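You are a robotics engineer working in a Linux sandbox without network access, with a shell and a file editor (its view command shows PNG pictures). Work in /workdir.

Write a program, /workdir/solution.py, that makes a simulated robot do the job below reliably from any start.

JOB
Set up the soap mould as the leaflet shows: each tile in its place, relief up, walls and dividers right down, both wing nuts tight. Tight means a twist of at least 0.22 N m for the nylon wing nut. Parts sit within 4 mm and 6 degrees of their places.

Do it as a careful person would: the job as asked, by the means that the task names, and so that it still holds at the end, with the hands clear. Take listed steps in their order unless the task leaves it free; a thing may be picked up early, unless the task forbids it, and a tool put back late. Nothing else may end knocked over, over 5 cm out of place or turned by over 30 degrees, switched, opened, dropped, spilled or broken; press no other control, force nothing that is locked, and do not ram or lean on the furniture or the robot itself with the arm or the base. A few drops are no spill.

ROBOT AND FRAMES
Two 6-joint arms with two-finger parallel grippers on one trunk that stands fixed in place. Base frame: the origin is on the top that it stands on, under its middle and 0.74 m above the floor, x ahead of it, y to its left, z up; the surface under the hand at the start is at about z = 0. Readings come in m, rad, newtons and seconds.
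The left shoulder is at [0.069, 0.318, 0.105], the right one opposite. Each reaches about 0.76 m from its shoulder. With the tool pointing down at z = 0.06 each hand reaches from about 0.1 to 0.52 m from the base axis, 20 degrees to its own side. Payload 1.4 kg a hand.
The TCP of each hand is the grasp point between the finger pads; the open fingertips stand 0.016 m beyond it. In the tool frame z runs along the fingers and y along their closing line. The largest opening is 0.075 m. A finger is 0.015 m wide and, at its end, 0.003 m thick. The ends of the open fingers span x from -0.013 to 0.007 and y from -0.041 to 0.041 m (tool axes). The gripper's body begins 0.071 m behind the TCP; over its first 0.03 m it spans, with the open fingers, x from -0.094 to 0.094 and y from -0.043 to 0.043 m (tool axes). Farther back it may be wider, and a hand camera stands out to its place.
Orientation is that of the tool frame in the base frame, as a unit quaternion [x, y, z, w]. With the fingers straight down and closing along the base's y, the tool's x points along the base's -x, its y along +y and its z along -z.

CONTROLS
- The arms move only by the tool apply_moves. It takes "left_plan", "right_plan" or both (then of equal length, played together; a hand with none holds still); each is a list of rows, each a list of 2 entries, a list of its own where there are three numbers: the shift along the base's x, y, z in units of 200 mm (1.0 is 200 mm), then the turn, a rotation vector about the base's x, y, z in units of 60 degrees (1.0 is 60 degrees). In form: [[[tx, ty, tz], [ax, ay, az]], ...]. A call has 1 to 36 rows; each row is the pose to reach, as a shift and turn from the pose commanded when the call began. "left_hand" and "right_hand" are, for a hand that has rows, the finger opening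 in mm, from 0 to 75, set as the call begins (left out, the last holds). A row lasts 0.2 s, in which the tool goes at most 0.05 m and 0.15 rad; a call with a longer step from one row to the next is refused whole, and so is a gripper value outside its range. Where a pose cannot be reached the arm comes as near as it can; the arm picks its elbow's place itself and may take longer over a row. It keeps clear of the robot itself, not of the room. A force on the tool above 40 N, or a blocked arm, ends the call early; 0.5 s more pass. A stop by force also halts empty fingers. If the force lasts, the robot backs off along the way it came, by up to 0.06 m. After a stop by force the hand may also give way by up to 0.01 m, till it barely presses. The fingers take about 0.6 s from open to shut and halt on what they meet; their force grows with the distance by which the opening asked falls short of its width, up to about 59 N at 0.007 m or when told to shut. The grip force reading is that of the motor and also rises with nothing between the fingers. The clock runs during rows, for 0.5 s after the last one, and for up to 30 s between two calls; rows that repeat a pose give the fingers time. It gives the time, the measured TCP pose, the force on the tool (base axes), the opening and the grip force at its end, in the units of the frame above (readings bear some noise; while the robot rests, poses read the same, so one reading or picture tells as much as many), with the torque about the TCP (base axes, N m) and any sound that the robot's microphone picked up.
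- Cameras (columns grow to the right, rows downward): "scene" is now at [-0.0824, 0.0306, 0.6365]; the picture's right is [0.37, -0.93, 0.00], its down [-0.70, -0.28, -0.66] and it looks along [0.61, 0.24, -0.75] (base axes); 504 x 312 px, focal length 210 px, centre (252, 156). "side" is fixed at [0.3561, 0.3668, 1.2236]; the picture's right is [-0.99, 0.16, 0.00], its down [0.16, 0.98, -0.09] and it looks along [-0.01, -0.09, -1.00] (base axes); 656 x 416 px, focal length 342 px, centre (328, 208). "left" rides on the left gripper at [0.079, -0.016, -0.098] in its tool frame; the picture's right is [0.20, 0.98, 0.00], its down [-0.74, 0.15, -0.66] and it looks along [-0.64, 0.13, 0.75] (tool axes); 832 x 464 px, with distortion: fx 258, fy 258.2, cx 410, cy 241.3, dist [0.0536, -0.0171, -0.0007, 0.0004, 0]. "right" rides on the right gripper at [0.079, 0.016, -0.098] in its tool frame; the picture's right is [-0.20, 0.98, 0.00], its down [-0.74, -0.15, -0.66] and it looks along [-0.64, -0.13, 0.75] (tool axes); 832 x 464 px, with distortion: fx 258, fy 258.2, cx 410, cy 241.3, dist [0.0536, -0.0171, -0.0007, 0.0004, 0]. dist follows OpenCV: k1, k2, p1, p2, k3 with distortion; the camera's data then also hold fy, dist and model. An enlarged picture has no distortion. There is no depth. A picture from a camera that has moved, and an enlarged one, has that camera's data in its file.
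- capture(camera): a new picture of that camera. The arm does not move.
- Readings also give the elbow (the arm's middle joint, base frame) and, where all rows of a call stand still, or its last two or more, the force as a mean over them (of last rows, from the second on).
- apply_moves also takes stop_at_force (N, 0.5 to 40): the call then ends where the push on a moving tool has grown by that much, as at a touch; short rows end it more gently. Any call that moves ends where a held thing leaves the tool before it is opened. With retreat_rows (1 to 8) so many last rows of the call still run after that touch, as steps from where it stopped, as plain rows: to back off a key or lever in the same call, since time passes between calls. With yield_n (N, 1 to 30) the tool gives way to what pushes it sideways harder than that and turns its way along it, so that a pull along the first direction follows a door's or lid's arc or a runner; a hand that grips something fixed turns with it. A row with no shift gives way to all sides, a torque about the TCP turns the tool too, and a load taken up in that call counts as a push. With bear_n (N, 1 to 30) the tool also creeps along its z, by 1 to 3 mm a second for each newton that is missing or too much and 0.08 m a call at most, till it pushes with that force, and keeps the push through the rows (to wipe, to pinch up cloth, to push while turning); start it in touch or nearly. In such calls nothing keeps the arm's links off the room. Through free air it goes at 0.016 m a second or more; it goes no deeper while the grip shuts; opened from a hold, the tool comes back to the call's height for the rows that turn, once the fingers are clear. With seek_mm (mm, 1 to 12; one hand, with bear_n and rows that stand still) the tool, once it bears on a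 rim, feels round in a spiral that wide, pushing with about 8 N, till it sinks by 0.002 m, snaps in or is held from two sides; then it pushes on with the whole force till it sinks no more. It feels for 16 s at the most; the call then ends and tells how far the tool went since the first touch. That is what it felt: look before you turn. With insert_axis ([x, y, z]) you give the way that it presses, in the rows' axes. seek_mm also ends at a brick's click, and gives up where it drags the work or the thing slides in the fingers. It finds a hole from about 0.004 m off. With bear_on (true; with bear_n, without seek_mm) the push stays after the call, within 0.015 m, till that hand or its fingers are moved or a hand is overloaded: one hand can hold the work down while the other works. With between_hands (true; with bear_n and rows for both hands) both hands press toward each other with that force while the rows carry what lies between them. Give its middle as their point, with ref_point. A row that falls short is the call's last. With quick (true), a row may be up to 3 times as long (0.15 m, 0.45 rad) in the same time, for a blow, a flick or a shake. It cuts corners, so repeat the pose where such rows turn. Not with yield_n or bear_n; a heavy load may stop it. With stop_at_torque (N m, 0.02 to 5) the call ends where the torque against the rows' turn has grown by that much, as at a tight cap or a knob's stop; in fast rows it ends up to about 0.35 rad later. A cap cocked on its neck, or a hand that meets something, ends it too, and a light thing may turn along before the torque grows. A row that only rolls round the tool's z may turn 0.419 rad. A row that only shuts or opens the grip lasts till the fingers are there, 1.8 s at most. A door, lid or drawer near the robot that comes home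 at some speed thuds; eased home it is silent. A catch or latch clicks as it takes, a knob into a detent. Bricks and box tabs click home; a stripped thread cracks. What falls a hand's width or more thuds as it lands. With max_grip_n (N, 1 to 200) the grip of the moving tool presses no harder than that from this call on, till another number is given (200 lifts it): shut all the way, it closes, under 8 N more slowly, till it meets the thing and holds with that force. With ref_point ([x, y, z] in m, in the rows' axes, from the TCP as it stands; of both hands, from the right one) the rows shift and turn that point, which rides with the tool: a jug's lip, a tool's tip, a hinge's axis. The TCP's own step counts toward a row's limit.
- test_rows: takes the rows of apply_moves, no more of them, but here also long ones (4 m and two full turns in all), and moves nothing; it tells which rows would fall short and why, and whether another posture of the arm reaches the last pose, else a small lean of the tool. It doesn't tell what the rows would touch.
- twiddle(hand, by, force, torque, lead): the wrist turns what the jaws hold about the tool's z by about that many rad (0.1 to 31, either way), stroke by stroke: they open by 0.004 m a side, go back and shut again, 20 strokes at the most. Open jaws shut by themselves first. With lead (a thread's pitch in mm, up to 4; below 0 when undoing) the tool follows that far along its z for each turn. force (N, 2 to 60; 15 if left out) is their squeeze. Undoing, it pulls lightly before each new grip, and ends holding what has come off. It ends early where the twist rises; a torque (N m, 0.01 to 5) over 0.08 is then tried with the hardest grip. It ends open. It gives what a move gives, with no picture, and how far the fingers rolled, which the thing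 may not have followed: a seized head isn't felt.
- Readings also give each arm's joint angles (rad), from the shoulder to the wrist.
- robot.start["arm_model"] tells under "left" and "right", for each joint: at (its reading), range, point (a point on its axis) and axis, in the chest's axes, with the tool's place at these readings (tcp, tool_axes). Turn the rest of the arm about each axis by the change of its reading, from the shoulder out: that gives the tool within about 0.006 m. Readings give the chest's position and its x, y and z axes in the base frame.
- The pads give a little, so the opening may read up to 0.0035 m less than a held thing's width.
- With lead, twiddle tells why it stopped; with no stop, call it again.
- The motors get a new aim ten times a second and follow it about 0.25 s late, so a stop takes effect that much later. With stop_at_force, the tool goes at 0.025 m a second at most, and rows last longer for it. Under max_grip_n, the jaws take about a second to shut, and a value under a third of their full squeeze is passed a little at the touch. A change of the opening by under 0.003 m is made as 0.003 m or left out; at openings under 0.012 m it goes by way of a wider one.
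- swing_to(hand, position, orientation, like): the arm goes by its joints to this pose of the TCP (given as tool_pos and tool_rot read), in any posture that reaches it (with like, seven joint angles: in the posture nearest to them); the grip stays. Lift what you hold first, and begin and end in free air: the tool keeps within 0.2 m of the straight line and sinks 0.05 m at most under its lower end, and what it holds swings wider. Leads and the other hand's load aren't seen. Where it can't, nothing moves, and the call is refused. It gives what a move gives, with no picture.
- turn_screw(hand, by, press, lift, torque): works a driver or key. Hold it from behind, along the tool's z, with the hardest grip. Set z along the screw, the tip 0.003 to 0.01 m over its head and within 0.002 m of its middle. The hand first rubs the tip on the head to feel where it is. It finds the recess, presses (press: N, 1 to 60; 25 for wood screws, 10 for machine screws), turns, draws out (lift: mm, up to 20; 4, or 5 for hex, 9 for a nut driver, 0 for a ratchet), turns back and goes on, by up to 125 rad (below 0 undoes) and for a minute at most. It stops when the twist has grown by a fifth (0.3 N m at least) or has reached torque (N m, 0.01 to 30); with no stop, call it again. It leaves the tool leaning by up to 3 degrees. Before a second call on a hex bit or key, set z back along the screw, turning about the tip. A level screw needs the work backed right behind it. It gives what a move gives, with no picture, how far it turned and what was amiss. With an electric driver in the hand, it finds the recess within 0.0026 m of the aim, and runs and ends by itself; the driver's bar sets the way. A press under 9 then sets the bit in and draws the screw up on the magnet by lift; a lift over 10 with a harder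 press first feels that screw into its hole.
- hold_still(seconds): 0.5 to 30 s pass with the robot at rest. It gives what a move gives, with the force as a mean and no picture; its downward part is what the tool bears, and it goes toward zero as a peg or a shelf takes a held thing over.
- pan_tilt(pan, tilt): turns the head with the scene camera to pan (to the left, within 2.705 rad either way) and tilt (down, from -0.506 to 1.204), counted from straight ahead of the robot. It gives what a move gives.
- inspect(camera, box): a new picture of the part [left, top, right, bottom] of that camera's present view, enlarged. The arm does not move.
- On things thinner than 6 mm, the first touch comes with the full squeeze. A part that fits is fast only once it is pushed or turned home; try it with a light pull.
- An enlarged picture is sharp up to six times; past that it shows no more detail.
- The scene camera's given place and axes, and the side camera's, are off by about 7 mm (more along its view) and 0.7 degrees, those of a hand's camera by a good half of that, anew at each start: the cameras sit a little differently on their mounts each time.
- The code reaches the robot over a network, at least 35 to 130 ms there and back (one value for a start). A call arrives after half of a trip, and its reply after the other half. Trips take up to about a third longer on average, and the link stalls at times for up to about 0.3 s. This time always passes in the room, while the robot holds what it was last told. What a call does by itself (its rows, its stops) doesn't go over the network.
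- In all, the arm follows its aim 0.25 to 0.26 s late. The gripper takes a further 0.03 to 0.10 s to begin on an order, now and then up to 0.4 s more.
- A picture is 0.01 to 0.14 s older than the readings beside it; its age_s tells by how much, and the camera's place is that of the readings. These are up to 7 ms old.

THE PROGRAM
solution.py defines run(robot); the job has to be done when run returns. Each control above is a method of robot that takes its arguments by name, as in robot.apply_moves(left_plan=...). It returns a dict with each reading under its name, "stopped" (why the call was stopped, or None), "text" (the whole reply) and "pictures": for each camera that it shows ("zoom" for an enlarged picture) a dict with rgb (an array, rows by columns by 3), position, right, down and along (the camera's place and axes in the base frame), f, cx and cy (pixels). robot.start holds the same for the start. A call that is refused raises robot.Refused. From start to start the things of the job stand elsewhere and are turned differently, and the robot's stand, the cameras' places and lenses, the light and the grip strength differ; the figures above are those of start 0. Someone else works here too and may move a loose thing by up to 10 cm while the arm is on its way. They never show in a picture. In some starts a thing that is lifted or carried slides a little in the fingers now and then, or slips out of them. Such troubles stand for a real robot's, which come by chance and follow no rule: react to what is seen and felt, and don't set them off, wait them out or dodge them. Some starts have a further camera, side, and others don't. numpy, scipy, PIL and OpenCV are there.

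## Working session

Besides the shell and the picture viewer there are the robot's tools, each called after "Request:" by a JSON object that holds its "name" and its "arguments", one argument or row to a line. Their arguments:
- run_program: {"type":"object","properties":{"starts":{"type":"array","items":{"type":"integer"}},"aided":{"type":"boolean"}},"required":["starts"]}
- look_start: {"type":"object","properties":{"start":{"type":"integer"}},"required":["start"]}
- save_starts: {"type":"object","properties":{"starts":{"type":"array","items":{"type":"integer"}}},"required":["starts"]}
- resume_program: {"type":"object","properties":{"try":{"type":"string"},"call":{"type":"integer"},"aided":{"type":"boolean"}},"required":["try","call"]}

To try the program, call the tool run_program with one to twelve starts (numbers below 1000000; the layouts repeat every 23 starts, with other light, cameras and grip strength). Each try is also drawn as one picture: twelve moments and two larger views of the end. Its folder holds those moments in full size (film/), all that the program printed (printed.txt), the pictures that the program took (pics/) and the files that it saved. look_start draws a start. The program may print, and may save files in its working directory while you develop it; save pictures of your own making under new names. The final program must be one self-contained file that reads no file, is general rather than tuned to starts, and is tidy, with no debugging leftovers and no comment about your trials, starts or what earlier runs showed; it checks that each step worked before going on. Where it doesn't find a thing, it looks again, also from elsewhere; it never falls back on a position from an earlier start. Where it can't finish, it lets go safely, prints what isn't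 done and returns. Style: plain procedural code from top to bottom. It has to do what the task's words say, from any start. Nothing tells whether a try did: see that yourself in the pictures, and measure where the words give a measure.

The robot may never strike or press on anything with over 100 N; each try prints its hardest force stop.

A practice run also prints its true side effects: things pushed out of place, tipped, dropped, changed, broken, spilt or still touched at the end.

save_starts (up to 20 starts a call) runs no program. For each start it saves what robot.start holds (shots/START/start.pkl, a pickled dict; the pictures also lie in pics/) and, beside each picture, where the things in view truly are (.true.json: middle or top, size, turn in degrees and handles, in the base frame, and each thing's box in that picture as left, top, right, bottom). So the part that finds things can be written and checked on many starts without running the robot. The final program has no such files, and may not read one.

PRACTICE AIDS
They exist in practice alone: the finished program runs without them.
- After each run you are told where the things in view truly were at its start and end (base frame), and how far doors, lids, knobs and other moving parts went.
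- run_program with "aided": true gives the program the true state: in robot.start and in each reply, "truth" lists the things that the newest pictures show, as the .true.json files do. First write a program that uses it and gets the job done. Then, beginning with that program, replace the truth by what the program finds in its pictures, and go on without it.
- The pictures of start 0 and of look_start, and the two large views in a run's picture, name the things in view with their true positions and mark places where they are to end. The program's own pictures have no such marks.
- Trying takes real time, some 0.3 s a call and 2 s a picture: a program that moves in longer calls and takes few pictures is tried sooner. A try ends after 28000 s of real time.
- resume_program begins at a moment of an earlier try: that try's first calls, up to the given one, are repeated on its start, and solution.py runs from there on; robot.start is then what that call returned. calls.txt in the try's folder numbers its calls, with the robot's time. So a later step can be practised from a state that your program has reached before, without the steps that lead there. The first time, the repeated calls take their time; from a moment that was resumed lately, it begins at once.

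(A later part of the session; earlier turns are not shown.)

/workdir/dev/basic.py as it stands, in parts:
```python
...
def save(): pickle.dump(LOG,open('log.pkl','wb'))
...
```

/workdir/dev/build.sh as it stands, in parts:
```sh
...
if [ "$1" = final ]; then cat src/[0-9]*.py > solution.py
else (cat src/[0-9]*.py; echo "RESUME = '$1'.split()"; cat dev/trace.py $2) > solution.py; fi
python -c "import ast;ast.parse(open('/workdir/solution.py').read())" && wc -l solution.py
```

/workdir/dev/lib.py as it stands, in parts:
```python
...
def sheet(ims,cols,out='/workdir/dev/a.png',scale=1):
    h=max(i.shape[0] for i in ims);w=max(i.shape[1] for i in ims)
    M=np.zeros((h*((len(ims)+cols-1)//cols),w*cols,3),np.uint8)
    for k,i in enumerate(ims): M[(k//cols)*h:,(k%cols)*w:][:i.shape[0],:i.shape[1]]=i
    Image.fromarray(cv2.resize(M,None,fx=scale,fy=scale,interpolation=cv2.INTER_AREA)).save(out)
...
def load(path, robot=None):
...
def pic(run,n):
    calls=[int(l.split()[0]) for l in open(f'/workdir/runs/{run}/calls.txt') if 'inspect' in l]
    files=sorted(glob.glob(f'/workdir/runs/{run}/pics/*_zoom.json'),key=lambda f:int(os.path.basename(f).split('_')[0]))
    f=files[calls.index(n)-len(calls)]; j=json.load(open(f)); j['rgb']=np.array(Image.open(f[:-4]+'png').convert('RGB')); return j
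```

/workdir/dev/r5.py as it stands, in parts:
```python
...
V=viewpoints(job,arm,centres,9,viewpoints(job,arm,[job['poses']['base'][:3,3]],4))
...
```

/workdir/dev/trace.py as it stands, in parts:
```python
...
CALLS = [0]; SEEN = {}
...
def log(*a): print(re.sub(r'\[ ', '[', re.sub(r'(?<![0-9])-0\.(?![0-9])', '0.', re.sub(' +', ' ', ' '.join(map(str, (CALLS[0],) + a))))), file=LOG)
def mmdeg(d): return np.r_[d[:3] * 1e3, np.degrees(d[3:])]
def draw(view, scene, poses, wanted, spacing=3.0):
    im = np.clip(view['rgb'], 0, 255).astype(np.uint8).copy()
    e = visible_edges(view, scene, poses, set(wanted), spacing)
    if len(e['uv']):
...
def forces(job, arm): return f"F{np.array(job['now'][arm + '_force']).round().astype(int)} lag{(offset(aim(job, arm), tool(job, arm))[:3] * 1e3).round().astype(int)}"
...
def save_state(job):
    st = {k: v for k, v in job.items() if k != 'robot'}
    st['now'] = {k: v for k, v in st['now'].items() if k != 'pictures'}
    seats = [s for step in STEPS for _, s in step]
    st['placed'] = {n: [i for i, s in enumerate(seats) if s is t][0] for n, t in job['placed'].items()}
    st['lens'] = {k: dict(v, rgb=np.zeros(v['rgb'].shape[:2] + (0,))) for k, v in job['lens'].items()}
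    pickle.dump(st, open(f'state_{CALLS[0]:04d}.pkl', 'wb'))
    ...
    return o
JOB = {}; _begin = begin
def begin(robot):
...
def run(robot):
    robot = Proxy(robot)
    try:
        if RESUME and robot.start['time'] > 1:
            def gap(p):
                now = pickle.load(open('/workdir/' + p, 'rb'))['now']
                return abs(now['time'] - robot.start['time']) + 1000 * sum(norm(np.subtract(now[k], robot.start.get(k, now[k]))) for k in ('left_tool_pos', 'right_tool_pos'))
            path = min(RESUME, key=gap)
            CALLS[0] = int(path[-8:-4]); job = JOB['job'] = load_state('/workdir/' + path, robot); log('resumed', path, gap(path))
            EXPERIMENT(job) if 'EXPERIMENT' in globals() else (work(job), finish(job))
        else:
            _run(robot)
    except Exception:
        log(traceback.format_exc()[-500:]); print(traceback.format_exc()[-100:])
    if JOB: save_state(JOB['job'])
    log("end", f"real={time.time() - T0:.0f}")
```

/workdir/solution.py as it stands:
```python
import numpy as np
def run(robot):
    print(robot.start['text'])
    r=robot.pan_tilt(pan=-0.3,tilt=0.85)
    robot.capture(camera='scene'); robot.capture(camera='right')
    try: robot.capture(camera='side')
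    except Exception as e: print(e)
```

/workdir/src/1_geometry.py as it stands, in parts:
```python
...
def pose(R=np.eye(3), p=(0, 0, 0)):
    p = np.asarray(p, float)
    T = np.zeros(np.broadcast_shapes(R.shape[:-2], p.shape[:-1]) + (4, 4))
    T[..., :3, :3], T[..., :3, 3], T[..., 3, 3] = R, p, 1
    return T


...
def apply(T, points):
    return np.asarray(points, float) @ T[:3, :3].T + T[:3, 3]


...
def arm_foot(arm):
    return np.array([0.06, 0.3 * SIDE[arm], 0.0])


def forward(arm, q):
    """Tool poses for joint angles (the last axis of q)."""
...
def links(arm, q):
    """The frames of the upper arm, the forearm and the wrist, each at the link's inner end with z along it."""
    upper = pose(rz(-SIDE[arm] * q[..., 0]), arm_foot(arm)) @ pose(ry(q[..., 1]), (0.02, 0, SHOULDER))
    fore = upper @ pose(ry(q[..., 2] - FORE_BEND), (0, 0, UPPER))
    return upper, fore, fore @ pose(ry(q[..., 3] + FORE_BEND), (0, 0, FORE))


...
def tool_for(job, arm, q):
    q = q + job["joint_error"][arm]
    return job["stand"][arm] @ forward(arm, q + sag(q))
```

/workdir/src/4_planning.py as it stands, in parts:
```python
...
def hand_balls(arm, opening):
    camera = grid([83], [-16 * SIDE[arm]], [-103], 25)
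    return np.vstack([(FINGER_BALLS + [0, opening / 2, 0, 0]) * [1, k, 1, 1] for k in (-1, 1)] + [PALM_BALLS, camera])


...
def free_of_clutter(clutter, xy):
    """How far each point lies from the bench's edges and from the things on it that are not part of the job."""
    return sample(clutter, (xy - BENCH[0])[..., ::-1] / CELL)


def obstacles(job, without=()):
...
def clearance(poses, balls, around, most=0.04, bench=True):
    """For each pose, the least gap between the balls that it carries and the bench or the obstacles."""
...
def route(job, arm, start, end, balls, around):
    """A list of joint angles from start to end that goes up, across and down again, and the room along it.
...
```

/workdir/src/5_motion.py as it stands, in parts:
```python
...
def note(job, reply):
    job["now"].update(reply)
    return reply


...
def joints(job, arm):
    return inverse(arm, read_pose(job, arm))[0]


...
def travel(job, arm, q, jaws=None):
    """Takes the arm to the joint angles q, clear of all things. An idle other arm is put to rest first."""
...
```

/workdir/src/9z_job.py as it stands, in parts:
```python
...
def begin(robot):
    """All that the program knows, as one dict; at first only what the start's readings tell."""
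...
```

```bash
cd /workdir && cat >> dev/r5.py <<'E'
around=obstacles(job)
p,room=route(job,arm,V[5],V[6],hand_balls(arm,.075),around)
for q,r in list(zip(p,room))[::3]: print(q,tool_for(job,arm,q)[:3,3],round(r*1e3))
E
python3 dev/r5.py | tail -32; sed -n '/^def prepare/,/^def /p' src/9z_job.py
```

```text
[ 0.22 -0.1   0.12] [0.02]
[ 0.33 -0.46  0.17] [0.04]
[ 0.56 -0.26  0.15] [0.04]
[0.38 0.21 0.15] [0.02]
[ 0.51 -0.26  0.15] [0.03]
[ 0.35 -0.3   0.13] [0.01]
[ 0.6  -0.14  0.17] [ 0.52  0.15 -0.84] [-0.02] [-0.01]
[ 0.63 -0.25  0.15] [ 0.41  0.41 -0.82] [0.04] [0.1]
(188, 410)
[0.4439, -0.2171, 0.2154] [0.847, -0.3093, -0.4323]
[0.07 0.71 0.72 1.25 1.6  0.37] [ 0.56 -0.26  0.15] 40
[0.07 0.84 0.36 1.48 1.6  0.37] [ 0.56 -0.26  0.18] 40
[0.07 0.79 0.36 1.51 1.6  0.37] [ 0.55 -0.26  0.2 ] 40
[0.07 0.76 0.36 1.52 1.6  0.37] [ 0.54 -0.26  0.21] 40
[0.1  0.76 0.36 1.51 1.6  0.33] [ 0.54 -0.25  0.21] 40
[0.17 0.77 0.36 1.48 1.59 0.23] [ 0.54 -0.22  0.21] 40
[0.25 0.77 0.36 1.45 1.59 0.13] [ 0.54 -0.18  0.21] 40
[0.32 0.78 0.36 1.43 1.58 0.03] [ 0.54 -0.15  0.21] 35
[ 0.4   0.79  0.36  1.4   1.58 -0.08] [ 0.54 -0.12  0.21] 31
[ 0.47  0.79  0.36  1.38  1.57 -0.18] [ 0.53 -0.09  0.21] 30
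[ 0.55  0.8   0.36  1.35  1.56 -0.28] [ 0.52 -0.06  0.21] 40
[ 0.62  0.81  0.36  1.32  1.56 -0.38] [ 0.51 -0.02  0.21] 40
[ 0.69  0.81  0.36  1.3   1.55 -0.49] [0.5  0.01 0.21] 40
[ 0.77  0.82  0.36  1.27  1.55 -0.59] [0.48 0.04 0.21] 40
[ 0.84  0.83  0.36  1.24  1.54 -0.69] [0.46 0.08 0.21] 40
[ 0.92  0.83  0.36  1.22  1.54 -0.79] [0.44 0.11 0.21] 40
[ 0.99  0.84  0.36  1.19  1.53 -0.9 ] [0.41 0.14 0.21] 40
[ 1.07  0.84  0.36  1.17  1.52 -1.  ] [0.39 0.17 0.21] 40
[ 1.12  0.85  0.36  1.15  1.52 -1.07] [0.37 0.19 0.21] 40
[ 1.12  0.86  0.36  1.13  1.52 -1.07] [0.37 0.19 0.21] 40
[ 1.12  0.91  0.36  1.09  1.52 -1.07] [0.37 0.2  0.19] 40
[ 1.12  0.89  0.51  0.96  1.52 -1.07] [0.38 0.21 0.17] 40
def prepare(job):
    """Finds the parts and what stands around them, and calibrates the robot on them."""
    job.update(stand=dict.fromkeys(ARMS + ["head"], np.eye(4)), mount=dict(job["nominal mount"]), poses={},
               calibration=dict.fromkeys(ARMS, np.zeros(6)), joint_error=dict.fromkeys(ARMS, np.zeros(6)))
    views = [wide_view(job, vantage) for vantage in VANTAGES]
    for names, least_area in ((["base"], 0.05), (parts(job), 0.0064)):
        merits = survey(job, names, views)
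        if "base" not in job["poses"]:
            raise Setback("the mould's base is not to be seen")
        merits.update(find_rack(job, views))
        align_head(job, views)
        map_clutter(job, views, least_area)
    calibrate(job, views)
    job["doubted"] = {name for name in merits if merits[name] < LIKELY}


def find_rack(job, views):
```

```bash
cd /workdir && cat dev/build.sh && python3 - <<'E'
p='dev/trace.py'; s=open(p).read()
s=s.replace("JOB = {}; _begin = begin","""_play = play
def play(job, arm, path, *a, **k):
    first = job['command'][arm]
    o = _play(job, arm, path, *a, **k)
    if o and ('limit at 40' in o or 'blocked' in o or 'reach' in o):
        log('   was at', (first * 100).round(), 'now', (joints(job, arm) * 100).round(), forces(job, arm))
        pickle.dump((first, path, job['now']['text']), open(f'rows_{CALLS[0]:04d}.pkl', 'wb')); save_state(job)
        if 'QUIT_AT_STOP' in globals(): raise SystemExit
    return o
JOB = {}; _begin = begin""")
s=s.replace("    except Exception:\n        log(traceback.format_exc()[-500:]); print","    except (Exception, SystemExit):\n        log(traceback.format_exc()[-500:]); print")
open(p,'w').write(s)
open('dev/x_quit.py','w').write("QUIT_AT_STOP = True\n")
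E
dev/build.sh "" dev/x_quit.py; tail -3 solution.py
```

```text
#!/bin/bash
# build.sh [final | "STATE.pkl STATE.pkl ..." [extra.py]]
cd /workdir
if [ "$1" = final ]; then cat src/[0-9]*.py > solution.py
else (cat src/[0-9]*.py; echo "RESUME = '$1'.split()"; cat dev/trace.py $2) > solution.py; fi
python -c "import ast;ast.parse(open('/workdir/solution.py').read())" && wc -l solution.py
2879 solution.py
    if JOB: save_state(JOB['job'])
    log("end", f"real={time.time() - T0:.0f}")
QUIT_AT_STOP = True
```

```bash
cd /workdir && cat > dev/x_quit.py <<'E'
QUIT_AT_STOP = True
def next_move(job): raise SystemExit
E
dev/build.sh "" dev/x_quit.py
```

```text
2880 solution.py
```

Request:
{"name": "run_program", "arguments": {
  "starts": [131]
}}

```text
start 131: the program ran to its end; ended at 156 s after 73 calls; force stops 0; side effects: none; picture: runs/059_start131/film.png
truly, at the start (base frame, m): mould base middle [0.279, 0.04, 0.047], turned 87.0 degrees; flower tile middle [0.425, -0.135, 0.007], turned -17.0 degrees; sun tile middle [0.475, -0.258, 0.007], turned 3.0 degrees; leaf tile middle [0.426, -0.346, 0.007], turned 8.0 degrees; leaf tile middle [0.521, -0.194, 0.007], turned -2.0 degrees; sun tile middle [0.379, -0.257, 0.007], turned 133.0 degrees; flower tile middle [0.616, -0.25, 0.007], turned 55.0 degrees; long divider middle [0.324, 0.316, 0.03], turned -2.0 degrees; side wall middle [0.362, 0.229, 0.025], turned -2.0 degrees; end block middle [0.21, -0.342, 0.025], turned -42.0 degrees; short divider middle [0.255, 0.366, 0.03], turned -2.0 degrees; clamp cleat middle [0.156, 0.447, 0.012], turned 93.0 degrees; side wall middle [0.364, 0.274, 0.025], turned 2.0 degrees; end block middle [0.408, -0.436, 0.025], turned -58.0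 degrees; short divider middle [0.395, 0.362, 0.03], turned -2.0 degrees; clamp cleat middle [0.404, 0.575, 0.012], turned 73.0 degrees
truly, at the end (base frame, m): mould base middle [0.279, 0.04, 0.047], turned 87.0 degrees; flower tile middle [0.425, -0.135, 0.007], turned -17.0 degrees; sun tile middle [0.475, -0.258, 0.007], turned 3.0 degrees; leaf tile middle [0.426, -0.346, 0.007], turned 8.0 degrees; leaf tile middle [0.521, -0.194, 0.007], turned -2.0 degrees; sun tile middle [0.379, -0.257, 0.007], turned 133.0 degrees; flower tile middle [0.616, -0.25, 0.007], turned 55.0 degrees; long divider middle [0.324, 0.316, 0.03], turned -2.0 degrees; side wall middle [0.362, 0.229, 0.025], turned -2.0 degrees; end block middle [0.21, -0.342, 0.025], turned -42.0 degrees; short divider middle [0.255, 0.366, 0.03], turned -2.0 degrees; clamp cleat middle [0.156, 0.447, 0.012], turned 93.0 degrees; side wall middle [0.364, 0.274, 0.025], turned 2.0 degrees; end block middle [0.408, -0.436, 0.025], turned -58.0 degrees; short divider middle [0.395, 0.362, 0.03], turned -2.0 degrees; clamp cleat middle [0.404, 0.575, 0.012], turned 73.0 degrees
t_move
    def next_move(job): raise SystemExit
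                        ^^^^^^^^^^^^^^^^
SystemExit
```

```bash
cd /workdir && ls runs/059_start131/*.pkl; cat > dev/r6.py <<'E'
exec(open('/workdir/dev/lib.py').read())
arm='right'
ims=[]
for p in (glob.glob('runs/059_start131/state*.pkl')[0],'runs/057_start131/state_0139.pkl'):
    job=load(p)
    T=tool_for(job,arm,np.array([0.309, 0.817, 0.522, 1.101, 1.593, 0.061])); print(T[:3,3], clearance(T[None],hand_balls(arm,.075),obstacles(job),0.2), free_of_clutter(job['clutter'],T[None,:2,3]))
    c=job['clutter']; im=np.clip(c*2000+128,0,255).astype(np.uint8); im=np.dstack([im]*3); im[np.abs(c)<0.005]=(255,0,0)
    i,j=((T[:2,3]-BENCH[0])/CELL).astype(int); im[i-1:i+2,j-1:j+2]=(0,0,255)
    ims.append(cv2.resize(im[::-1,::-1],None,fx=2,fy=2))
sheet(ims,1)
for n in (57,59,61,63,65,67):
    j=pic('057_start131',n); C=pose(np.c_[j['right'],j['down'],j['along']],j['position']); print(n,C[:3,3])
print(job['nominal mount'][arm])
j=json.load(open('runs/057_start131/pics/000_right.json')); print(j)
E
python3 dev/r6.py; cat > dev/x_quit.py <<'E'
def EXPERIMENT(job):
    globals()['QUIT_AT_STOP'] = True
    for _ in range(3):
        next_move(job)
        if len(job['placed']) > 5: break
E
dev/build.sh runs/057_start131/state_0256.pkl dev/x_quit.py
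```

```text
runs/059_start131/state_0073.pkl
[ 0.6  -0.14  0.17] [-0.02] [-0.01]
[ 0.6  -0.14  0.17] [-0.02] [-0.01]
57 [ 0.19 -0.11  0.23]
59 [ 0.04 -0.09  0.15]
61 [ 0.21 -0.23  0.15]
63 [ 0.11 -0.17  0.15]
65 [ 0.2  -0.51  0.22]
67 [ 0.44 -0.22  0.22]
[[-0.2  -0.74 -0.64  0.08]
 [ 0.98 -0.15 -0.13  0.01]
 [-0.   -0.66  0.75 -0.1 ]
 [ 0.    0.    0.    1.  ]]
{'position': [0.3193, -0.2804, 0.2278], 'right': [0.2033, 0.979, 0.0155], 'down': [0.7206, -0.1603, 0.6746], 'along': [0.6628, -0.126, -0.7381], 'f': 258.0, 'cx': 410.0, 'cy': 241.3, 'fy': 258.2, 'dist': [0.0536, -0.0171, -0.0007, 0.0004, 0], 'model': 'radial', 'age_s': 0.038}
2883 solution.py
```

Request:
{"name": "resume_program", "arguments": {
  "try": "057_start131",
  "call": 256
}}

```text
start 131: the program ran to its end; ended at 516 s after 18 calls; force stops 1, the hardest at 40 N; side effects: mould tile5 is still touched; picture: runs/060_start131/film.png
truly, at the start (base frame, m): mould base middle [0.279, 0.04, 0.047], turned 87.0 degrees; flower tile middle [0.425, -0.135, 0.007], turned -17.0 degrees; sun tile middle [0.475, -0.258, 0.007], turned 3.0 degrees; leaf tile middle [0.426, -0.346, 0.007], turned 8.0 degrees; leaf tile middle [0.521, -0.194, 0.007], turned -2.0 degrees; sun tile middle [0.379, -0.257, 0.007], turned 133.0 degrees; flower tile middle [0.616, -0.25, 0.007], turned 55.0 degrees; long divider middle [0.324, 0.316, 0.03], turned -2.0 degrees; side wall middle [0.362, 0.229, 0.025], turned -2.0 degrees; end block middle [0.21, -0.342, 0.025], turned -42.0 degrees; short divider middle [0.255, 0.366, 0.03], turned -2.0 degrees; clamp cleat middle [0.156, 0.447, 0.012], turned 93.0 degrees; side wall middle [0.364, 0.274, 0.025], turned 2.0 degrees; end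 block middle [0.408, -0.436, 0.025], turned -58.0 degrees; short divider middle [0.395, 0.362, 0.03], turned -2.0 degrees; clamp cleat middle [0.404, 0.575, 0.012], turned 73.0 degrees
truly, at the end (base frame, m): mould base middle [0.279, 0.04, 0.047], turned 87.0 degrees; flower tile middle [0.301, -0.034, 0.025], turned 87.0 degrees; sun tile middle [0.306, 0.038, 0.025], turned 87.0 degrees; leaf tile middle [0.248, -0.031, 0.025], turned 87.0 degrees; leaf tile middle [0.309, 0.111, 0.025], turned 87.0 degrees; sun tile middle [0.252, 0.042, 0.025], turned -93.0 degrees; flower tile middle [0.6, -0.249, 0.062], turned 55.0 degrees; long divider middle [0.324, 0.316, 0.03], turned -2.0 degrees; side wall middle [0.362, 0.229, 0.025], turned -2.0 degrees; end block middle [0.21, -0.342, 0.025], turned -42.0 degrees; short divider middle [0.255, 0.366, 0.03], turned -2.0 degrees; clamp cleat middle [0.156, 0.447, 0.012], turned 93.0 degrees; side wall middle [0.364, 0.274, 0.025], turned 2.0 degrees; end block middle [0.408, -0.436, 0.025], turned -58.0 degrees; short divider middle [0.395, 0.362, 0.03], turned -2.0 degrees; clamp cleat middle [0.404, 0.575, 0.012], turned 73.0 degrees
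TOP' in globals(): raise SystemExit
                                    ^^^^^^^^^^^^^^^^
SystemExit
```

```bash
cd /workdir && cut -c1-200 runs/060_start131/trace.txt | head -30; python3 - <<'E'
import pickle,glob,numpy as np
exec(open('/workdir/dev/lib.py').read())
f,p,t=pickle.load(open(glob.glob('runs/060_start131/rows*')[0],'rb'))
print(f); 
for q in p: print(q, forward('right',q)[:3,3]*1e3)
print(t)
E
```

```text
256 resumed runs/057_start131/state_0256.pkl 3.9782525059129763
256 ==== next_move t=490 real=133 placed=5 108MB
256 plan_move flower 2 right g549 seat cost 3.9 [266 115 18]
258 marks right flower 2 1 [0.0, -0.3]
258 fit sight x1 right 0.84/208 [0. 0. 1.3 -0.2 0.2 0. ] | flower 2 0.88/208 [0.4 0.3 0. 0. 0. -0.3]
267 line_up [0.6 0.8 -0.7 0.1 -0.1 0. ] F[-1 1 -1] lag[2 1 5]
268 reach [0.5 -0.8 10.1 0.2 -1.1 0.4] F[-4 -1 0] lag[2 2 -5] q[0.1 8.5 9.8 8.2 11.5 -8.9]
269 reach [2.6 0.7 1.7 0.3 -0.4 -0.2] F[-6 -1 -1] lag[-1 1 -7] q[0.1 8.8 9.7 8.2 11.5 -8.7]
270 reach [0.1 0.8 -1.5 0. 0.1 -0.2] F[-5 0 0] lag[-1 1 -5] q[0.1 8.8 9.8 8.1 11.6 -8.7]
271 reach [-0.3 0.6 -1. 0. 0.2 -0.1] F[-2 0 0] lag[0 0 -4] q[0.1 8.8 9.8 8.2 11.6 -8.7]
272 set_jaws right 0.0 -> 46.0 52.5 at [620.2 -259.9 20.2] F[-4 0 0] lag[0 1 -5]
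274 STOPPED apply_moves stopped in row 9 (right hand): the arm was blocked; the commanded pose is now the measured one
274 was at [1. 88. 86. 94. 117. -88.] now [1. 91. 52. 113. 116. -88.] F[-5 -1 -5] lag[0 0 0]
274 ^^^^^^^^
 File "solution.py", line 1297, in travel_to
 travel(job, arm, np.clip(joints_for(job, arm, T)[0], Q_LOW + 0.01, Q_HIGH - 0.01), jaws)
 ~~~~~~^^^^^^^^^^^^^^^^^^^^^^^^^^^^^^^^^^^^^^^^^^^^^^^^^^^^^^^^^^^^^^^^^^^^^^^^^^^^^^^^^^
 File "solution.py", line 1282, in travel
 stopped = play(job, arm, list(rows) + [q], jaws=jaws)
 File "solution.py", line 2856, in play
 if 'QUIT_AT_STOP' in globals(): raise SystemExit
 ^^^^^^^^^^^^^^^^
SystemExit

274 end real=146
[ 0.01  0.88  0.86  0.94  1.17 -0.88]
[ 0.01  0.89  0.75  1.04  1.17 -0.88] [ 615.66 -259.23   87.78]
[ 0.01  0.92  0.63  1.13  1.17 -0.88] [ 615.06 -259.01  104.55]
[ 0.01  0.95  0.51  1.21  1.17 -0.88] [ 614.55 -258.86  116.49]
[ 0.01  1.    0.39  1.28  1.17 -0.87] [ 614.3  -258.76  123.83]
[ 0.01  0.96  0.36  1.35  1.17 -0.87] [ 601.61 -258.52  146.98]
[ 0.01  0.9   0.36  1.42  1.17 -0.87] [ 582.23 -258.23  176.23]
[ 0.02  0.83  0.36  1.49  1.17 -0.87] [ 560.9  -257.95  204.09]
[ 0.02  0.75  0.36  1.52  1.17 -0.87] [ 546.57 -257.58  237.32]
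[ 0.07  0.72  0.36  1.52  1.18 -0.85] [ 538.43 -233.07  251.3 ]
[ 0.15  0.71  0.36  1.52  1.19 -0.81] [ 529.56 -197.12  254.63]
[ 0.23  0.7   0.36  1.52  1.21 -0.77] [ 517.95 -161.94  257.98]
[ 0.31  0.7   0.36  1.52  1.22 -0.73] [ 503.66 -127.77  261.36]
[ 0.39  0.69  0.36  1.52  1.24 -0.69] [486.77 -94.81 264.77]
[ 0.47  0.68  0.36  1.52  1.25 -0.65] [467.36 -63.27 268.2 ]
[ 0.55  0.67  0.36  1.52  1.27 -0.62] [445.54 -33.34 271.66]
[ 0.63  0.66  0.36  1.52  1.29 -0.58] [421.44  -5.22 275.14]
[ 0.72  0.65  0.36  1.52  1.3  -0.54] [395.19  20.91 278.65]
[ 0.8   0.64  0.36  1.52  1.32 -0.5 ] [366.96  44.87 282.19]
[ 0.88  0.63  0.36  1.52  1.33 -0.46] [336.91  66.51 285.75]
[ 0.96  0.62  0.36  1.52  1.35 -0.42] [305.22  85.67 289.33]
[ 1.05  0.61  0.36  1.52  1.36 -0.38] [272.11 102.22 292.95]
[ 1.13  0.61  0.36  1.52  1.38 -0.34] [238.1  116.07 296.3 ]
[ 1.13  0.63  0.41  1.48  1.38 -0.34] [242.39 125.23 274.96]
[ 1.13  0.58  0.53  1.41  1.38 -0.34] [242.48 125.43 268.3 ]
[ 1.13  0.53  0.65  1.34  1.38 -0.34] [242.66 125.84 260.52]
[ 1.13  0.49  0.77  1.27  1.38 -0.34] [242.78 126.11 250.65]
[ 1.13  0.45  0.88  1.19  1.38 -0.34] [242.89 126.37 238.3 ]
[ 1.13  0.42  1.    1.11  1.38 -0.34] [243.06 126.78 223.19]
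[ 1.13  0.39  1.12  1.02  1.38 -0.34] [243.21 127.14 205.39]
[ 1.13  0.36  1.24  0.93  1.38 -0.34] [243.37 127.54 184.55]
[ 1.13  0.35  1.35  0.83  1.38 -0.34] [243.54 127.96 160.65]
[ 1.13  0.34  1.44  0.75  1.38 -0.34] [243.67 128.29 140.84]
[ 1.13  0.35  1.5   0.68  1.38 -0.34] [243.78 128.56 123.71]
[ 1.13  0.35  1.56  0.61  1.38 -0.34] [243.87 128.81 106.35]
[ 1.13  0.36  1.62  0.54  1.38 -0.34] [243.97 129.07  88.65]
[ 1.13  0.37  1.65  0.5   1.38 -0.34] [244.03 129.22  77.92]
[ 1.13  0.37  1.65  0.5   1.38 -0.34] [244.03 129.22  77.92]
time: 516.0
left_tool_pos: [0.2961, 0.3486, 0.4611]
left_tool_rot: [-0.081, 0.747, 0.065, 0.656]
left_force: [-0.2, -0.4, 0.4]
left_wrist_torque: [0.02, -0.02, 0.02]
left_opening: 0.075
left_finger_force: 0.1
left_joint angles: [-0.199, -0.593, 0.0, 1.405, 0.89, 1.58, 0.01]
left_elbow: [-0.065, 0.2751, 0.324]
right_tool_pos: [0.6304, -0.2571, 0.1443]
right_tool_rot: [-0.456, 0.822, 0.059, 0.336]
right_force: [-5.0, -0.8, -5.0]
right_wrist_torque: [-0.01, -0.04, 0.0]
right_opening: 0.046
right_finger_force: 52.0
right_joint angles: [0.014, 0.908, 0.0, 0.525, 1.126, 1.164, -0.874]
right_elbow: [0.288, -0.297, 0.2668]
right joints allow a turn about the tool's z of: [0.0, -1.047]
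chest position: [-0.0001, -0.0001, 0.105]
chest axes: [[1.0, 0.0, -0.0001], [0.0, 1.0, 0.0], [0.0001, 0.0, 1.0]]
head pan, tilt: [0.096, 1.033]
stops so far: 2, the hardest at 40 N
stopped in row 9 (right hand): the arm was blocked; the commanded pose is now the measured one
```

```bash
cd /workdir && cat > dev/x_quit.py <<'E'
def EXPERIMENT(job):
    arm = 'right'
    def go(q):
        o = play(job, arm, [np.array(q)])
        log(np.array(q) * 100, '->', np.delete(job['now']['right_joint angles'], 2) * 100, job['now']['right_force'], o, 'OOR' if OUT_OF_REACH in job['now']['text'] else '')
    travel(job, arm, np.array([0.01, 0.6, 0.9, 1.1, 1.17, -0.88]))
    for w in (1.3, 1.4, 1.45, 1.49, 1.52, 1.1): go([0.01, 0.6, 0.9, w, 1.17, -0.88])
    for e in (0.7, 0.6, 0.55, 0.5, 0.45, 0.4, 0.36, 0.6, 0.9): go([0.01, 0.6 + (0.9 - e) / 2, e, 1.1 + (0.9 - e) / 2, 1.17, -0.88])
E
dev/build.sh runs/057_start131/state_0256.pkl dev/x_quit.py
```

```text
2886 solution.py
```

Request:
{"name": "resume_program", "arguments": {
  "try": "057_start131",
  "call": 256
}}

```text
start 131: the program ran to its end; ended at 507 s after 16 calls; force stops 2, the hardest at 40 N; side effects: none; picture: runs/061_start131/film.png
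truly, at the start (base frame, m): mould base middle [0.279, 0.04, 0.047], turned 87.0 degrees; flower tile middle [0.425, -0.135, 0.007], turned -17.0 degrees; sun tile middle [0.475, -0.258, 0.007], turned 3.0 degrees; leaf tile middle [0.426, -0.346, 0.007], turned 8.0 degrees; leaf tile middle [0.521, -0.194, 0.007], turned -2.0 degrees; sun tile middle [0.379, -0.257, 0.007], turned 133.0 degrees; flower tile middle [0.616, -0.25, 0.007], turned 55.0 degrees; long divider middle [0.324, 0.316, 0.03], turned -2.0 degrees; side wall middle [0.362, 0.229, 0.025], turned -2.0 degrees; end block middle [0.21, -0.342, 0.025], turned -42.0 degrees; short divider middle [0.255, 0.366, 0.03], turned -2.0 degrees; clamp cleat middle [0.156, 0.447, 0.012], turned 93.0 degrees; side wall middle [0.364, 0.274, 0.025], turned 2.0 degrees; end block middle [0.408, -0.436, 0.025], turned -58.0 degrees; short divider middle [0.395, 0.362, 0.03], turned -2.0 degrees; clamp cleat middle [0.404, 0.575, 0.012], turned 73.0 degrees
truly, at the end (base frame, m): mould base middle [0.279, 0.04, 0.047], turned 87.0 degrees; flower tile middle [0.301, -0.034, 0.025], turned 87.0 degrees; sun tile middle [0.306, 0.038, 0.025], turned 87.0 degrees; leaf tile middle [0.248, -0.031, 0.025], turned 87.0 degrees; leaf tile middle [0.309, 0.111, 0.025], turned 87.0 degrees; sun tile middle [0.252, 0.042, 0.025], turned -93.0 degrees; flower tile middle [0.616, -0.25, 0.007], turned 55.0 degrees; long divider middle [0.324, 0.316, 0.03], turned -2.0 degrees; side wall middle [0.362, 0.229, 0.025], turned -2.0 degrees; end block middle [0.21, -0.342, 0.025], turned -42.0 degrees; short divider middle [0.255, 0.366, 0.03], turned -2.0 degrees; clamp cleat middle [0.156, 0.447, 0.012], turned 93.0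 degrees; side wall middle [0.364, 0.274, 0.025], turned 2.0 degrees; end block middle [0.408, -0.436, 0.025], turned -58.0 degrees; short divider middle [0.395, 0.362, 0.03], turned -2.0 degrees; clamp cleat middle [0.404, 0.575, 0.012], turned 73.0 degrees
```

```bash
cd /workdir && cut -c1-220 runs/061_start131/trace.txt | head -40
```

```text
256 resumed runs/057_start131/state_0256.pkl 3.889137961136884
258 [1. 60. 90. 130. 117. -88.] -> [0.9 60.9 90.6 129.2 116.6 -88. ] [-0.2, -0.3, 0.1] None 
259 [1. 60. 90. 140. 117. -88.] -> [0.9 60.4 89.7 135.6 116.8 -87.8] [-0.1, -0.3, -0.1] None 
260 [1. 60. 90. 145. 117. -88.] -> [0.9 60.6 89.9 136.3 116.8 -87.8] [2.9, 0.6, 1.3] None 
261 [1. 60. 90. 149. 117. -88.] -> [0.9 60.4 89.9 136.3 116.8 -87.8] [-2.2, 0.7, -1.7] None 
262 [1. 60. 90. 152. 117. -88.] -> [0.9 60.6 90.1 136.5 116.6 -87.8] [-2.8, 0.3, -3.0] None 
263 [1. 60. 90. 110. 117. -88.] -> [0.9 60.4 90.6 110.5 116.9 -88.5] [-2.6, 1.3, -2.3] None 
264 [1. 70. 70. 120. 117. -88.] -> [0.9 67. 72.6 117.5 116.9 -88.5] [-5.3, 0.3, -2.1] None 
265 [1. 75. 60. 125. 117. -88.] -> [0.9 72.6 62.7 122.5 116.9 -88.5] [-5.4, -0.5, -2.8] None 
266 [1. 77.5 55. 127.5 117. -88. ] -> [0.9 75. 58.3 123.6 116.9 -88.5] [-4.4, -0.4, -2.4] None 
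267 [1. 80. 50. 130. 117. -88.] -> [0.9 77.7 52.2 119.6 116.9 -88.5] [-5.4, 0.4, -3.9] None 
268 STOPPED apply_moves stopped in row 1 (right hand): the force on the tool passed its limit at 40 N (the readings are from after the stop); the commanded pose is now the measured one
268 was at [1. 80. 50. 130. 117. -88.] now [1. 83. 62. 112. 117. -89.] F[2 0 1] lag[0 0 0]
268 [1. 82.5 45. 132.5 117. -88. ] -> [0.7 83.1 61.6 112.6 116.9 -88.7] [1.8, -0.4, 0.7] stopped in row 1 (right hand): the force on the tool passed its limit at 40 N (the readings are from after the stop); the commanded
269 [1. 85. 40. 135. 117. -88.] -> [1. 77.5 58.6 117.6 116.9 -88.5] [-20.4, 0.2, -14.7] None 
270 STOPPED apply_moves stopped in row 1 (right hand): the force on the tool passed its limit at 40 N (the readings are from after the stop); the commanded pose is now the measured one
270 was at [1. 85. 40. 135. 117. -88.] now [1. 84. 60. 115. 117. -89.] F[2 0 -1] lag[0 0 0]
270 [1. 87. 36. 137. 117. -88.] -> [0.7 84.3 60.4 115.2 116.9 -88.7] [1.7, 0.3, -0.9] stopped in row 1 (right hand): the force on the tool passed its limit at 40 N (the readings are from after the stop); the commanded po
271 [1. 75. 60. 125. 117. -88.] -> [1. 73. 56.7 126. 117.1 -88.5] [3.8, 0.6, 2.1] None 
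272 [1. 60. 90. 110. 117. -88.] -> [1.2 58.5 86.6 114.5 117.3 -88.3] [4.6, -0.1, 2.8] None 
272 end real=6
```

```bash
cd /workdir && sed -n '/^def begin/,/^def /p' src/9z_job.py; cat > dev/x_quit.py <<'E'
def _run(robot):
    job = begin(robot)
    log([(j['range']) for j in robot.start['arm_model']['right']['joints']] if 'joints' in robot.start['arm_model']['right'] else robot.start['arm_model']['right'])
    arm = 'right'
    def go(q):
        o = play(job, arm, [np.array(q)])
        log(np.array(q) * 100, '->', np.delete(job['now']['right_joint angles'], 2) * 100, job['now']['right_force'], job['now']['right_wrist_torque'], str(o)[:20], 'OOR' if OUT_OF_REACH in job['now']['text'] else '')
        return o
    T = forward(arm, np.array([0.01, 0.3, 0.9, 1.1, 1.57, 0])); q = np.array([0.01, 0.3, 0.9, 1.1, 1.57, 0])
    note(job, robot.swing_to(hand=arm, position=T[:3, 3].tolist(), orientation=Rotation.from_matrix(T[:3, :3]).as_quat().tolist(), like=np.insert(q, 2, 0).tolist()))
    job['command'][arm] = q
    for a, b in ((1.57, 0), (1.17, -0.88)):
        for w in (1.3, 1.4, 1.45, 1.52, 1.1): go([0.01, 0.3, 0.9, w, a, b])
    for e in (0.7, 0.6, 0.55, 0.5, 0.45, 0.4, 0.36, 0.6, 0.9):
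        if go([0.01, 0.3 + (0.9 - e) / 2, e, 0.9 + (0.9 - e) / 2, 1.57, 0]): break
E
dev/build.sh "" dev/x_quit.py
```

```text
def begin(robot):
    """All that the program knows, as one dict; at first only what the start's readings tell."""
    start = robot.start
    job = {"robot": robot, "now": dict(start), "first pan": start["head pan, tilt"][0],
           "lens": dict(start["pictures"], head=start["pictures"]["scene"]),
           "head": camera_pose(start["pictures"]["scene"]), "bench colour": {},
           "walls": [], "clutter": np.ones(cells(*BENCH, CELL).shape[:2], np.float32),
           "adrift": set(ARMS), "out": set(ARMS), "calibrated": False,
           "kind": {"base": "base", "rack": "rack"}, "poses": {}, "last seen": {}, "doubted": set(),
           "held": None, "placed": {}, "tight": set(), "squared": [], "in vain": [], "failed": {}, "setbacks": 0}
    job["command"] = {arm: joints(job, arm) for arm in ARMS}
    job["nominal mount"] = dict({arm: inv(read_pose(job, arm)) @ camera_pose(job["lens"][arm]) for arm in ARMS},
                                head=np.eye(4))
    for kind, _ in sum(STEPS, []):
        job["kind"][f"{kind} {sum(other == kind for other in job['kind'].values()) + 1}"] = kind
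    return job


def parts(job):
2893 solution.py
```

Request:
{"name": "run_program", "arguments": {
  "starts": [131,127]
}}

```text
start 131: the program ran to its end; ended at 22 s after 20 calls; force stops 0; side effects: none; picture: runs/062_start131/film.png
truly, at the start (base frame, m): mould base middle [0.279, 0.04, 0.047], turned 87.0 degrees; flower tile middle [0.425, -0.135, 0.007], turned -17.0 degrees; sun tile middle [0.475, -0.258, 0.007], turned 3.0 degrees; leaf tile middle [0.426, -0.346, 0.007], turned 8.0 degrees; leaf tile middle [0.521, -0.194, 0.007], turned -2.0 degrees; sun tile middle [0.379, -0.257, 0.007], turned 133.0 degrees; flower tile middle [0.616, -0.25, 0.007], turned 55.0 degrees; long divider middle [0.324, 0.316, 0.03], turned -2.0 degrees; side wall middle [0.362, 0.229, 0.025], turned -2.0 degrees; end block middle [0.21, -0.342, 0.025], turned -42.0 degrees; short divider middle [0.255, 0.366, 0.03], turned -2.0 degrees; clamp cleat middle [0.156, 0.447, 0.012], turned 93.0 degrees; side wall middle [0.364, 0.274, 0.025], turned 2.0 degrees; end block middle [0.408, -0.436, 0.025], turned -58.0 degrees; short divider middle [0.395, 0.362, 0.03], turned -2.0 degrees; clamp cleat middle [0.404, 0.575, 0.012], turned 73.0 degrees
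truly, at the end (base frame, m): mould base middle [0.279, 0.04, 0.047], turned 87.0 degrees; flower tile middle [0.425, -0.135, 0.007], turned -17.0 degrees; sun tile middle [0.475, -0.258, 0.007], turned 3.0 degrees; leaf tile middle [0.426, -0.346, 0.007], turned 8.0 degrees; leaf tile middle [0.521, -0.194, 0.007], turned -2.0 degrees; sun tile middle [0.379, -0.257, 0.007], turned 133.0 degrees; flower tile middle [0.616, -0.25, 0.007], turned 55.0 degrees; long divider middle [0.324, 0.316, 0.03], turned -2.0 degrees; side wall middle [0.362, 0.229, 0.025], turned -2.0 degrees; end block middle [0.21, -0.342, 0.025], turned -42.0 degrees; short divider middle [0.255, 0.366, 0.03], turned -2.0 degrees; clamp cleat middle [0.156, 0.447, 0.012], turned 93.0 degrees; side wall middle [0.364, 0.274, 0.025], turned 2.0 degrees; end block middle [0.408, -0.436, 0.025], turned -58.0 degrees; short divider middle [0.395, 0.362, 0.03], turned -2.0 degrees; clamp cleat middle [0.404, 0.575, 0.012], turned 73.0 degrees

start 127: the program ran to its end; ended at 22 s after 20 calls; force stops 0; side effects: none; picture: runs/062_start127/film.png
truly, at the start (base frame, m): mould base middle [0.238, -0.005, 0.047], turned 180.0 degrees; flower tile middle [0.349, -0.163, 0.007], turned 128.0 degrees; sun tile middle [0.53, -0.267, 0.007], turned -1.0 degrees; leaf tile middle [0.255, -0.319, 0.007], turned -13.0 degrees; leaf tile middle [0.462, -0.175, 0.007], turned 6.0 degrees; sun tile middle [0.256, -0.203, 0.007], turned 71.0 degrees; flower tile middle [0.615, -0.257, 0.007], turned 91.0 degrees; long divider middle [0.315, 0.323, 0.03], turned 8.0 degrees; side wall middle [0.239, 0.161, 0.025], turned -16.0 degrees; end block middle [0.256, -0.414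, 0.025], turned 68.0 degrees; short divider middle [0.24, 0.361, 0.03], turned 8.0 degrees; clamp cleat middle [0.203, 0.487, 0.012], turned -85.0 degrees; side wall middle [0.354, 0.248, 0.025], turned 2.0 degrees; end block middle [0.411, -0.46, 0.025], turned 67.0 degrees; short divider middle [0.378, 0.38, 0.03], turned 8.0 degrees; clamp cleat middle [0.388, 0.474, 0.012], turned -107.0 degrees
truly, at the end (base frame, m): mould base middle [0.238, -0.005, 0.047], turned 180.0 degrees; flower tile middle [0.349, -0.163, 0.007], turned 128.0 degrees; sun tile middle [0.53, -0.267, 0.007], turned -1.0 degrees; leaf tile middle [0.255, -0.319, 0.007], turned -13.0 degrees; leaf tile middle [0.462, -0.175, 0.007], turned 6.0 degrees; sun tile middle [0.256, -0.203, 0.007], turned 71.0 degrees; flower tile middle [0.615, -0.257, 0.007], turned 91.0 degrees; long divider middle [0.315, 0.323, 0.03], turned 8.0 degrees; side wall middle [0.239, 0.161, 0.025], turned -16.0 degrees; end block middle [0.256, -0.414, 0.025], turned 68.0 degrees; short divider middle [0.24, 0.361, 0.03], turned 8.0 degrees; clamp cleat middle [0.203, 0.487, 0.012], turned -85.0 degrees; side wall middle [0.354, 0.248, 0.025], turned 2.0 degrees; end block middle [0.411, -0.46, 0.025], turned 67.0 degrees; short divider middle [0.378, 0.38, 0.03], turned 8.0 degrees; clamp cleat middle [0.388, 0.474, 0.012], turned -107.0 degrees
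```

```bash
cd /workdir && for r in runs/062*; do echo $r; cut -c1-420 $r/trace.txt | head -40; done
```

```text
runs/062_start127
0 {'at': [0.00855, 0.44698, 0.0, 1.28526, 1.43065, 1.56364, 0.01169], 'range': [[-2.58309, 3.01942], [-1.53589, 2.05949], [0.0, 0.0], [0.03491, 3.05433], [-1.53589, 1.53589], [0.03491, 3.10669], [-2.05949, 2.05949]], 'point': [[0.06, -0.3, -0.0409], [0.08, -0.2998, 0.0], [0.08, -0.2998, 0.0], [0.1941, -0.2988, 0.2381], [0.4456, -0.2967, 0.258], [0.4835, -0.2964, 0.1831], [0.4432, -0.2965, 0.1487]], 'axis': [[0.0, 0.0
2 [1. 30. 90. 130. 157. 0.] -> [1.2 30. 89.9 129. 156.9 0.5] [0.2, -0.7, 0.4] [0.03, -0.04, 0.02] None 
3 [1. 30. 90. 140. 157. 0.] -> [1. 29.8 89.9 139.3 156.7 0.5] [2.3, -0.1, 1.8] [0.01, 0.03, -0.04] None 
4 [1. 30. 90. 145. 157. 0.] -> [0.9 29.8 90.8 143.8 156.7 0.5] [-0.8, -0.4, -1.4] [0.0, -0.03, 0.01] None 
5 [1. 30. 90. 152. 157. 0.] -> [0.9 29.8 90.8 150.8 156.7 0.3] [3.0, -0.2, 3.0] [0.0, -0.02, -0.02] None 
6 [1. 30. 90. 110. 157. 0.] -> [1. 30.4 89. 110.8 157.3 0.2] [3.1, -0.5, 3.4] [0.04, 0.07, 0.03] None 
7 [1. 30. 90. 130. 117. -88.] -> [1. 30.2 90.8 128.1 118. -86.9] [2.3, -0.5, 2.8] [-0.02, 0.01, -0.04] None 
8 [1. 30. 90. 140. 117. -88.] -> [1. 30.4 90.8 138.9 117.6 -87.6] [-1.1, 0.4, -2.1] [0.06, -0.05, -0.01] None 
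9 [1. 30. 90. 145. 117. -88.] -> [0.9 30.2 90.8 143.6 117.1 -87.8] [1.5, -0.1, 1.2] [0.0, -0.02, -0.04] None 
10 [1. 30. 90. 152. 117. -88.] -> [0.9 29.8 90.4 152.4 117.1 -88. ] [0.8, 0.0, 1.1] [-0.04, 0.02, -0.02] None 
11 [1. 30. 90. 110. 117. -88.] -> [1.2 29.3 92.5 110.1 117.3 -88. ] [0.4, -0.6, 0.4] [0.04, 0.0, 0.0] None 
12 [1. 40. 70. 100. 157. 0.] -> [0.9 39.8 69.3 101.6 156. -0.5] [-1.8, -0.5, -3.1] [0.0, 0.0, 0.06] None 
13 [1. 45. 60. 105. 157. 0.] -> [0.9 44.3 60.4 104.5 156.6 -0.5] [0.8, -0.9, 1.2] [0.0, 0.03, 0.02] None 
14 [1. 47.5 55. 107.5 157. 0. ] -> [1. 45.9 57.1 106.1 156.6 -0.5] [-2.6, -0.4, -3.1] [-0.01, -0.03, 0.0] None 
15 [1. 50. 50. 110. 157. 0.] -> [1. 48.9 51.5 108.7 156.6 -0.5] [-2.0, -0.2, -2.9] [-0.02, 0.0, 0.02] None 
16 [1. 52.5 45. 112.5 157. 0. ] -> [0.9 50.4 48.2 110.5 156.4 -0.5] [-2.4, -0.6, -2.4] [0.04, -0.03, 0.01] None 
17 [1. 55. 40. 115. 157. 0.] -> [0.9 52.5 44.2 112.2 156.6 -0.5] [-0.9, 0.3, -1.6] [0.02, -0.04, 0.03] None 
18 [1. 57. 36. 117. 157. 0.] -> [0.9 53.2 42.6 113.1 156.6 -0.5] [-1.3, 0.0, -1.1] [-0.02, -0.03, -0.01] None 
19 [1. 45. 60. 105. 157. 0.] -> [0.9 46.6 60.7 104.7 156.6 -0.5] [3.2, 0.0, 2.7] [-0.01, 0.04, 0.02] None 
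20 [1. 30. 90. 90. 157. 0.] -> [1.2 31.1 89.7 90.2 156.7 -0.5] [3.1, 0.5, 2.7] [-0.02, 0.03, 0.07] None 
20 end real=8
runs/062_start131
0 {'at': [0.01065, 0.4187, 0.0, 1.28317, 1.41284, 1.5605, 0.01152], 'range': [[-2.58309, 3.01942], [-1.53589, 2.05949], [0.0, 0.0], [0.03491, 3.05433], [-1.53589, 1.53589], [0.03491, 3.10669], [-2.05949, 2.05949]], 'point': [[0.06, -0.3, -0.0409], [0.08, -0.2998, 0.0], [0.08, -0.2998, 0.0], [0.1873, -0.2986, 0.2412], [0.438, -0.296, 0.2687], [0.4795, -0.2956, 0.1958], [0.441, -0.2956, 0.1594]], 'axis': [[0.0, 0.0, 1.
2 [1. 30. 90. 130. 157. 0.] -> [1.4 30.2 90.8 129.3 156.9 0.7] [0.7, -0.3, 0.2] [-0.01, -0.04, -0.01] None 
3 [1. 30. 90. 140. 157. 0.] -> [1.2 30.2 90.9 138.9 156.9 0.9] [-0.5, -0.4, -1.1] [0.0, -0.04, -0.02] None 
4 [1. 30. 90. 145. 157. 0.] -> [1.4 30.2 90.9 141.7 157.1 1. ] [2.9, 0.5, 2.6] [-0.01, -0.02, -0.02] None 
5 [1. 30. 90. 152. 157. 0.] -> [0.9 30.2 91.3 142.4 156.7 0.3] [3.4, -0.8, 2.1] [-0.01, -0.18, 0.02] None 
6 [1. 30. 90. 110. 157. 0.] -> [0.9 30. 90.2 110.5 156.7 -0.5] [3.4, -0.3, 2.7] [-0.01, 0.05, -0.03] None 
7 [1. 30. 90. 130. 117. -88.] -> [1.4 29.8 89.7 128.8 118.2 -87.1] [2.1, -0.8, 1.6] [-0.02, 0.02, -0.01] None 
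8 [1. 30. 90. 140. 117. -88.] -> [0.9 29.8 89.9 139.5 117.8 -87.6] [-1.2, 0.5, 0.1] [-0.04, -0.02, -0.02] None 
9 [1. 30. 90. 145. 117. -88.] -> [1.4 30. 90.4 141. 117.6 -87.4] [-0.6, 0.5, -1.2] [0.02, -0.11, -0.05] None 
10 [1. 30. 90. 152. 117. -88.] -> [1.4 29.8 90.6 141.7 117.6 -87.4] [-0.7, -0.1, -2.0] [-0.02, -0.28, 0.01] None 
11 [1. 30. 90. 110. 117. -88.] -> [0.7 30. 90.8 109.8 117.1 -88.7] [1.6, 0.6, 2.5] [-0.01, 0.06, -0.08] None 
12 [1. 40. 70. 100. 157. 0.] -> [0.9 38.6 71.9 99.7 155.5 -1. ] [1.0, 0.8, 0.4] [0.0, 0.03, 0.01] None 
13 [1. 45. 60. 105. 157. 0.] -> [0.9 42.9 63.5 102.6 155.5 -1. ] [-3.5, -0.1, -5.2] [-0.02, -0.09, 0.03] None 
14 [1. 47.5 55. 107.5 157. 0. ] -> [0.9 45.6 57.8 105.1 155.5 -1. ] [-4.0, -0.5, -3.9] [-0.02, -0.05, 0.03] None 
15 [1. 50. 50. 110. 157. 0.] -> [0.9 47.1 54.6 106.6 155.5 -1. ] [-2.9, -0.7, -3.7] [-0.02, -0.02, 0.02] None 
16 [1. 52.5 45. 112.5 157. 0. ] -> [0.9 49.6 50.3 109.1 155.5 -1. ] [-4.2, 0.3, -3.7] [0.0, -0.07, 0.04] None 
17 [1. 55. 40. 115. 157. 0.] -> [1. 51.3 46.3 110.7 155.7 -0.9] [-3.0, -0.1, -2.7] [-0.01, -0.05, 0.03] None 
18 [1. 57. 36. 117. 157. 0.] -> [0.9 52.2 45.6 111.7 155.7 -0.9] [-3.9, -0.2, -4.6] [0.0, -0.07, 0.04] None 
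19 [1. 45. 60. 105. 157. 0.] -> [1. 47.1 60.4 106.5 156.2 -0.7] [4.9, -0.7, 4.0] [0.01, 0.06, 0.06] None 
20 [1. 30. 90. 90. 157. 0.] -> [0.9 32.1 88.3 92.3 156.2 -0.7] [3.5, -0.7, 4.2] [-0.03, -0.01, 0.03] None 
20 end real=8
```

```bash
cd /workdir && cat > dev/r7.py <<'E'
exec(open('/workdir/dev/lib.py').read())
job=load('runs/057_start131/state_0139.pkl')
ims=[]
for name in ('090_side','088_scene'):
    j=json.load(open(f'runs/058_start131/pics/{name}.json')); im=np.array(Image.open(f'runs/058_start131/pics/{name}.png').convert('RGB'))
    S=3; im=cv2.resize(im,None,fx=S,fy=S,interpolation=cv2.INTER_CUBIC)
    C=pose(np.c_[j['right'],j['down'],j['along']],j['position'])
    def px(P):
        p=apply(inv(C),P); return ((p[:,:2]/p[:,2:]*j['f']+[j['cx'],j['cy']])*S).astype(np.int32)
    for arm,q in (('right',np.array([0.309, 0.817, 0.522, 1.101, 1.593, 0.061])),('left',np.array([-0.195, -0.593, 1.407, 0.887, 1.581, 0.007]))):
        for st,dq,col in ((np.eye(4),0*q,(255,0,0)),(job['stand'][arm],job['calibration'][arm],(0,255,0))):
            L=[st@T for T in links(arm,q+dq)]; T=st@forward(arm,q+dq)
            P=np.array([apply(st,arm_foot(arm))]+[l[:3,3] for l in L]+[apply(L[2],(0,0,WRIST)),T[:3,3]])
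            cv2.polylines(im,[px(P)],False,col,1)
            for p in px(P): cv2.circle(im,tuple(map(int,p)),4,col,-1)
    ims.append(im)
Image.fromarray(np.hstack([ims[0][100:1200,450:1700],np.pad(ims[1][:,500:1200],((0,1100-936),(0,0),(0,0)))])).save('dev/a.png')
E
python3 dev/r7.py
```

```text
(no output)
```

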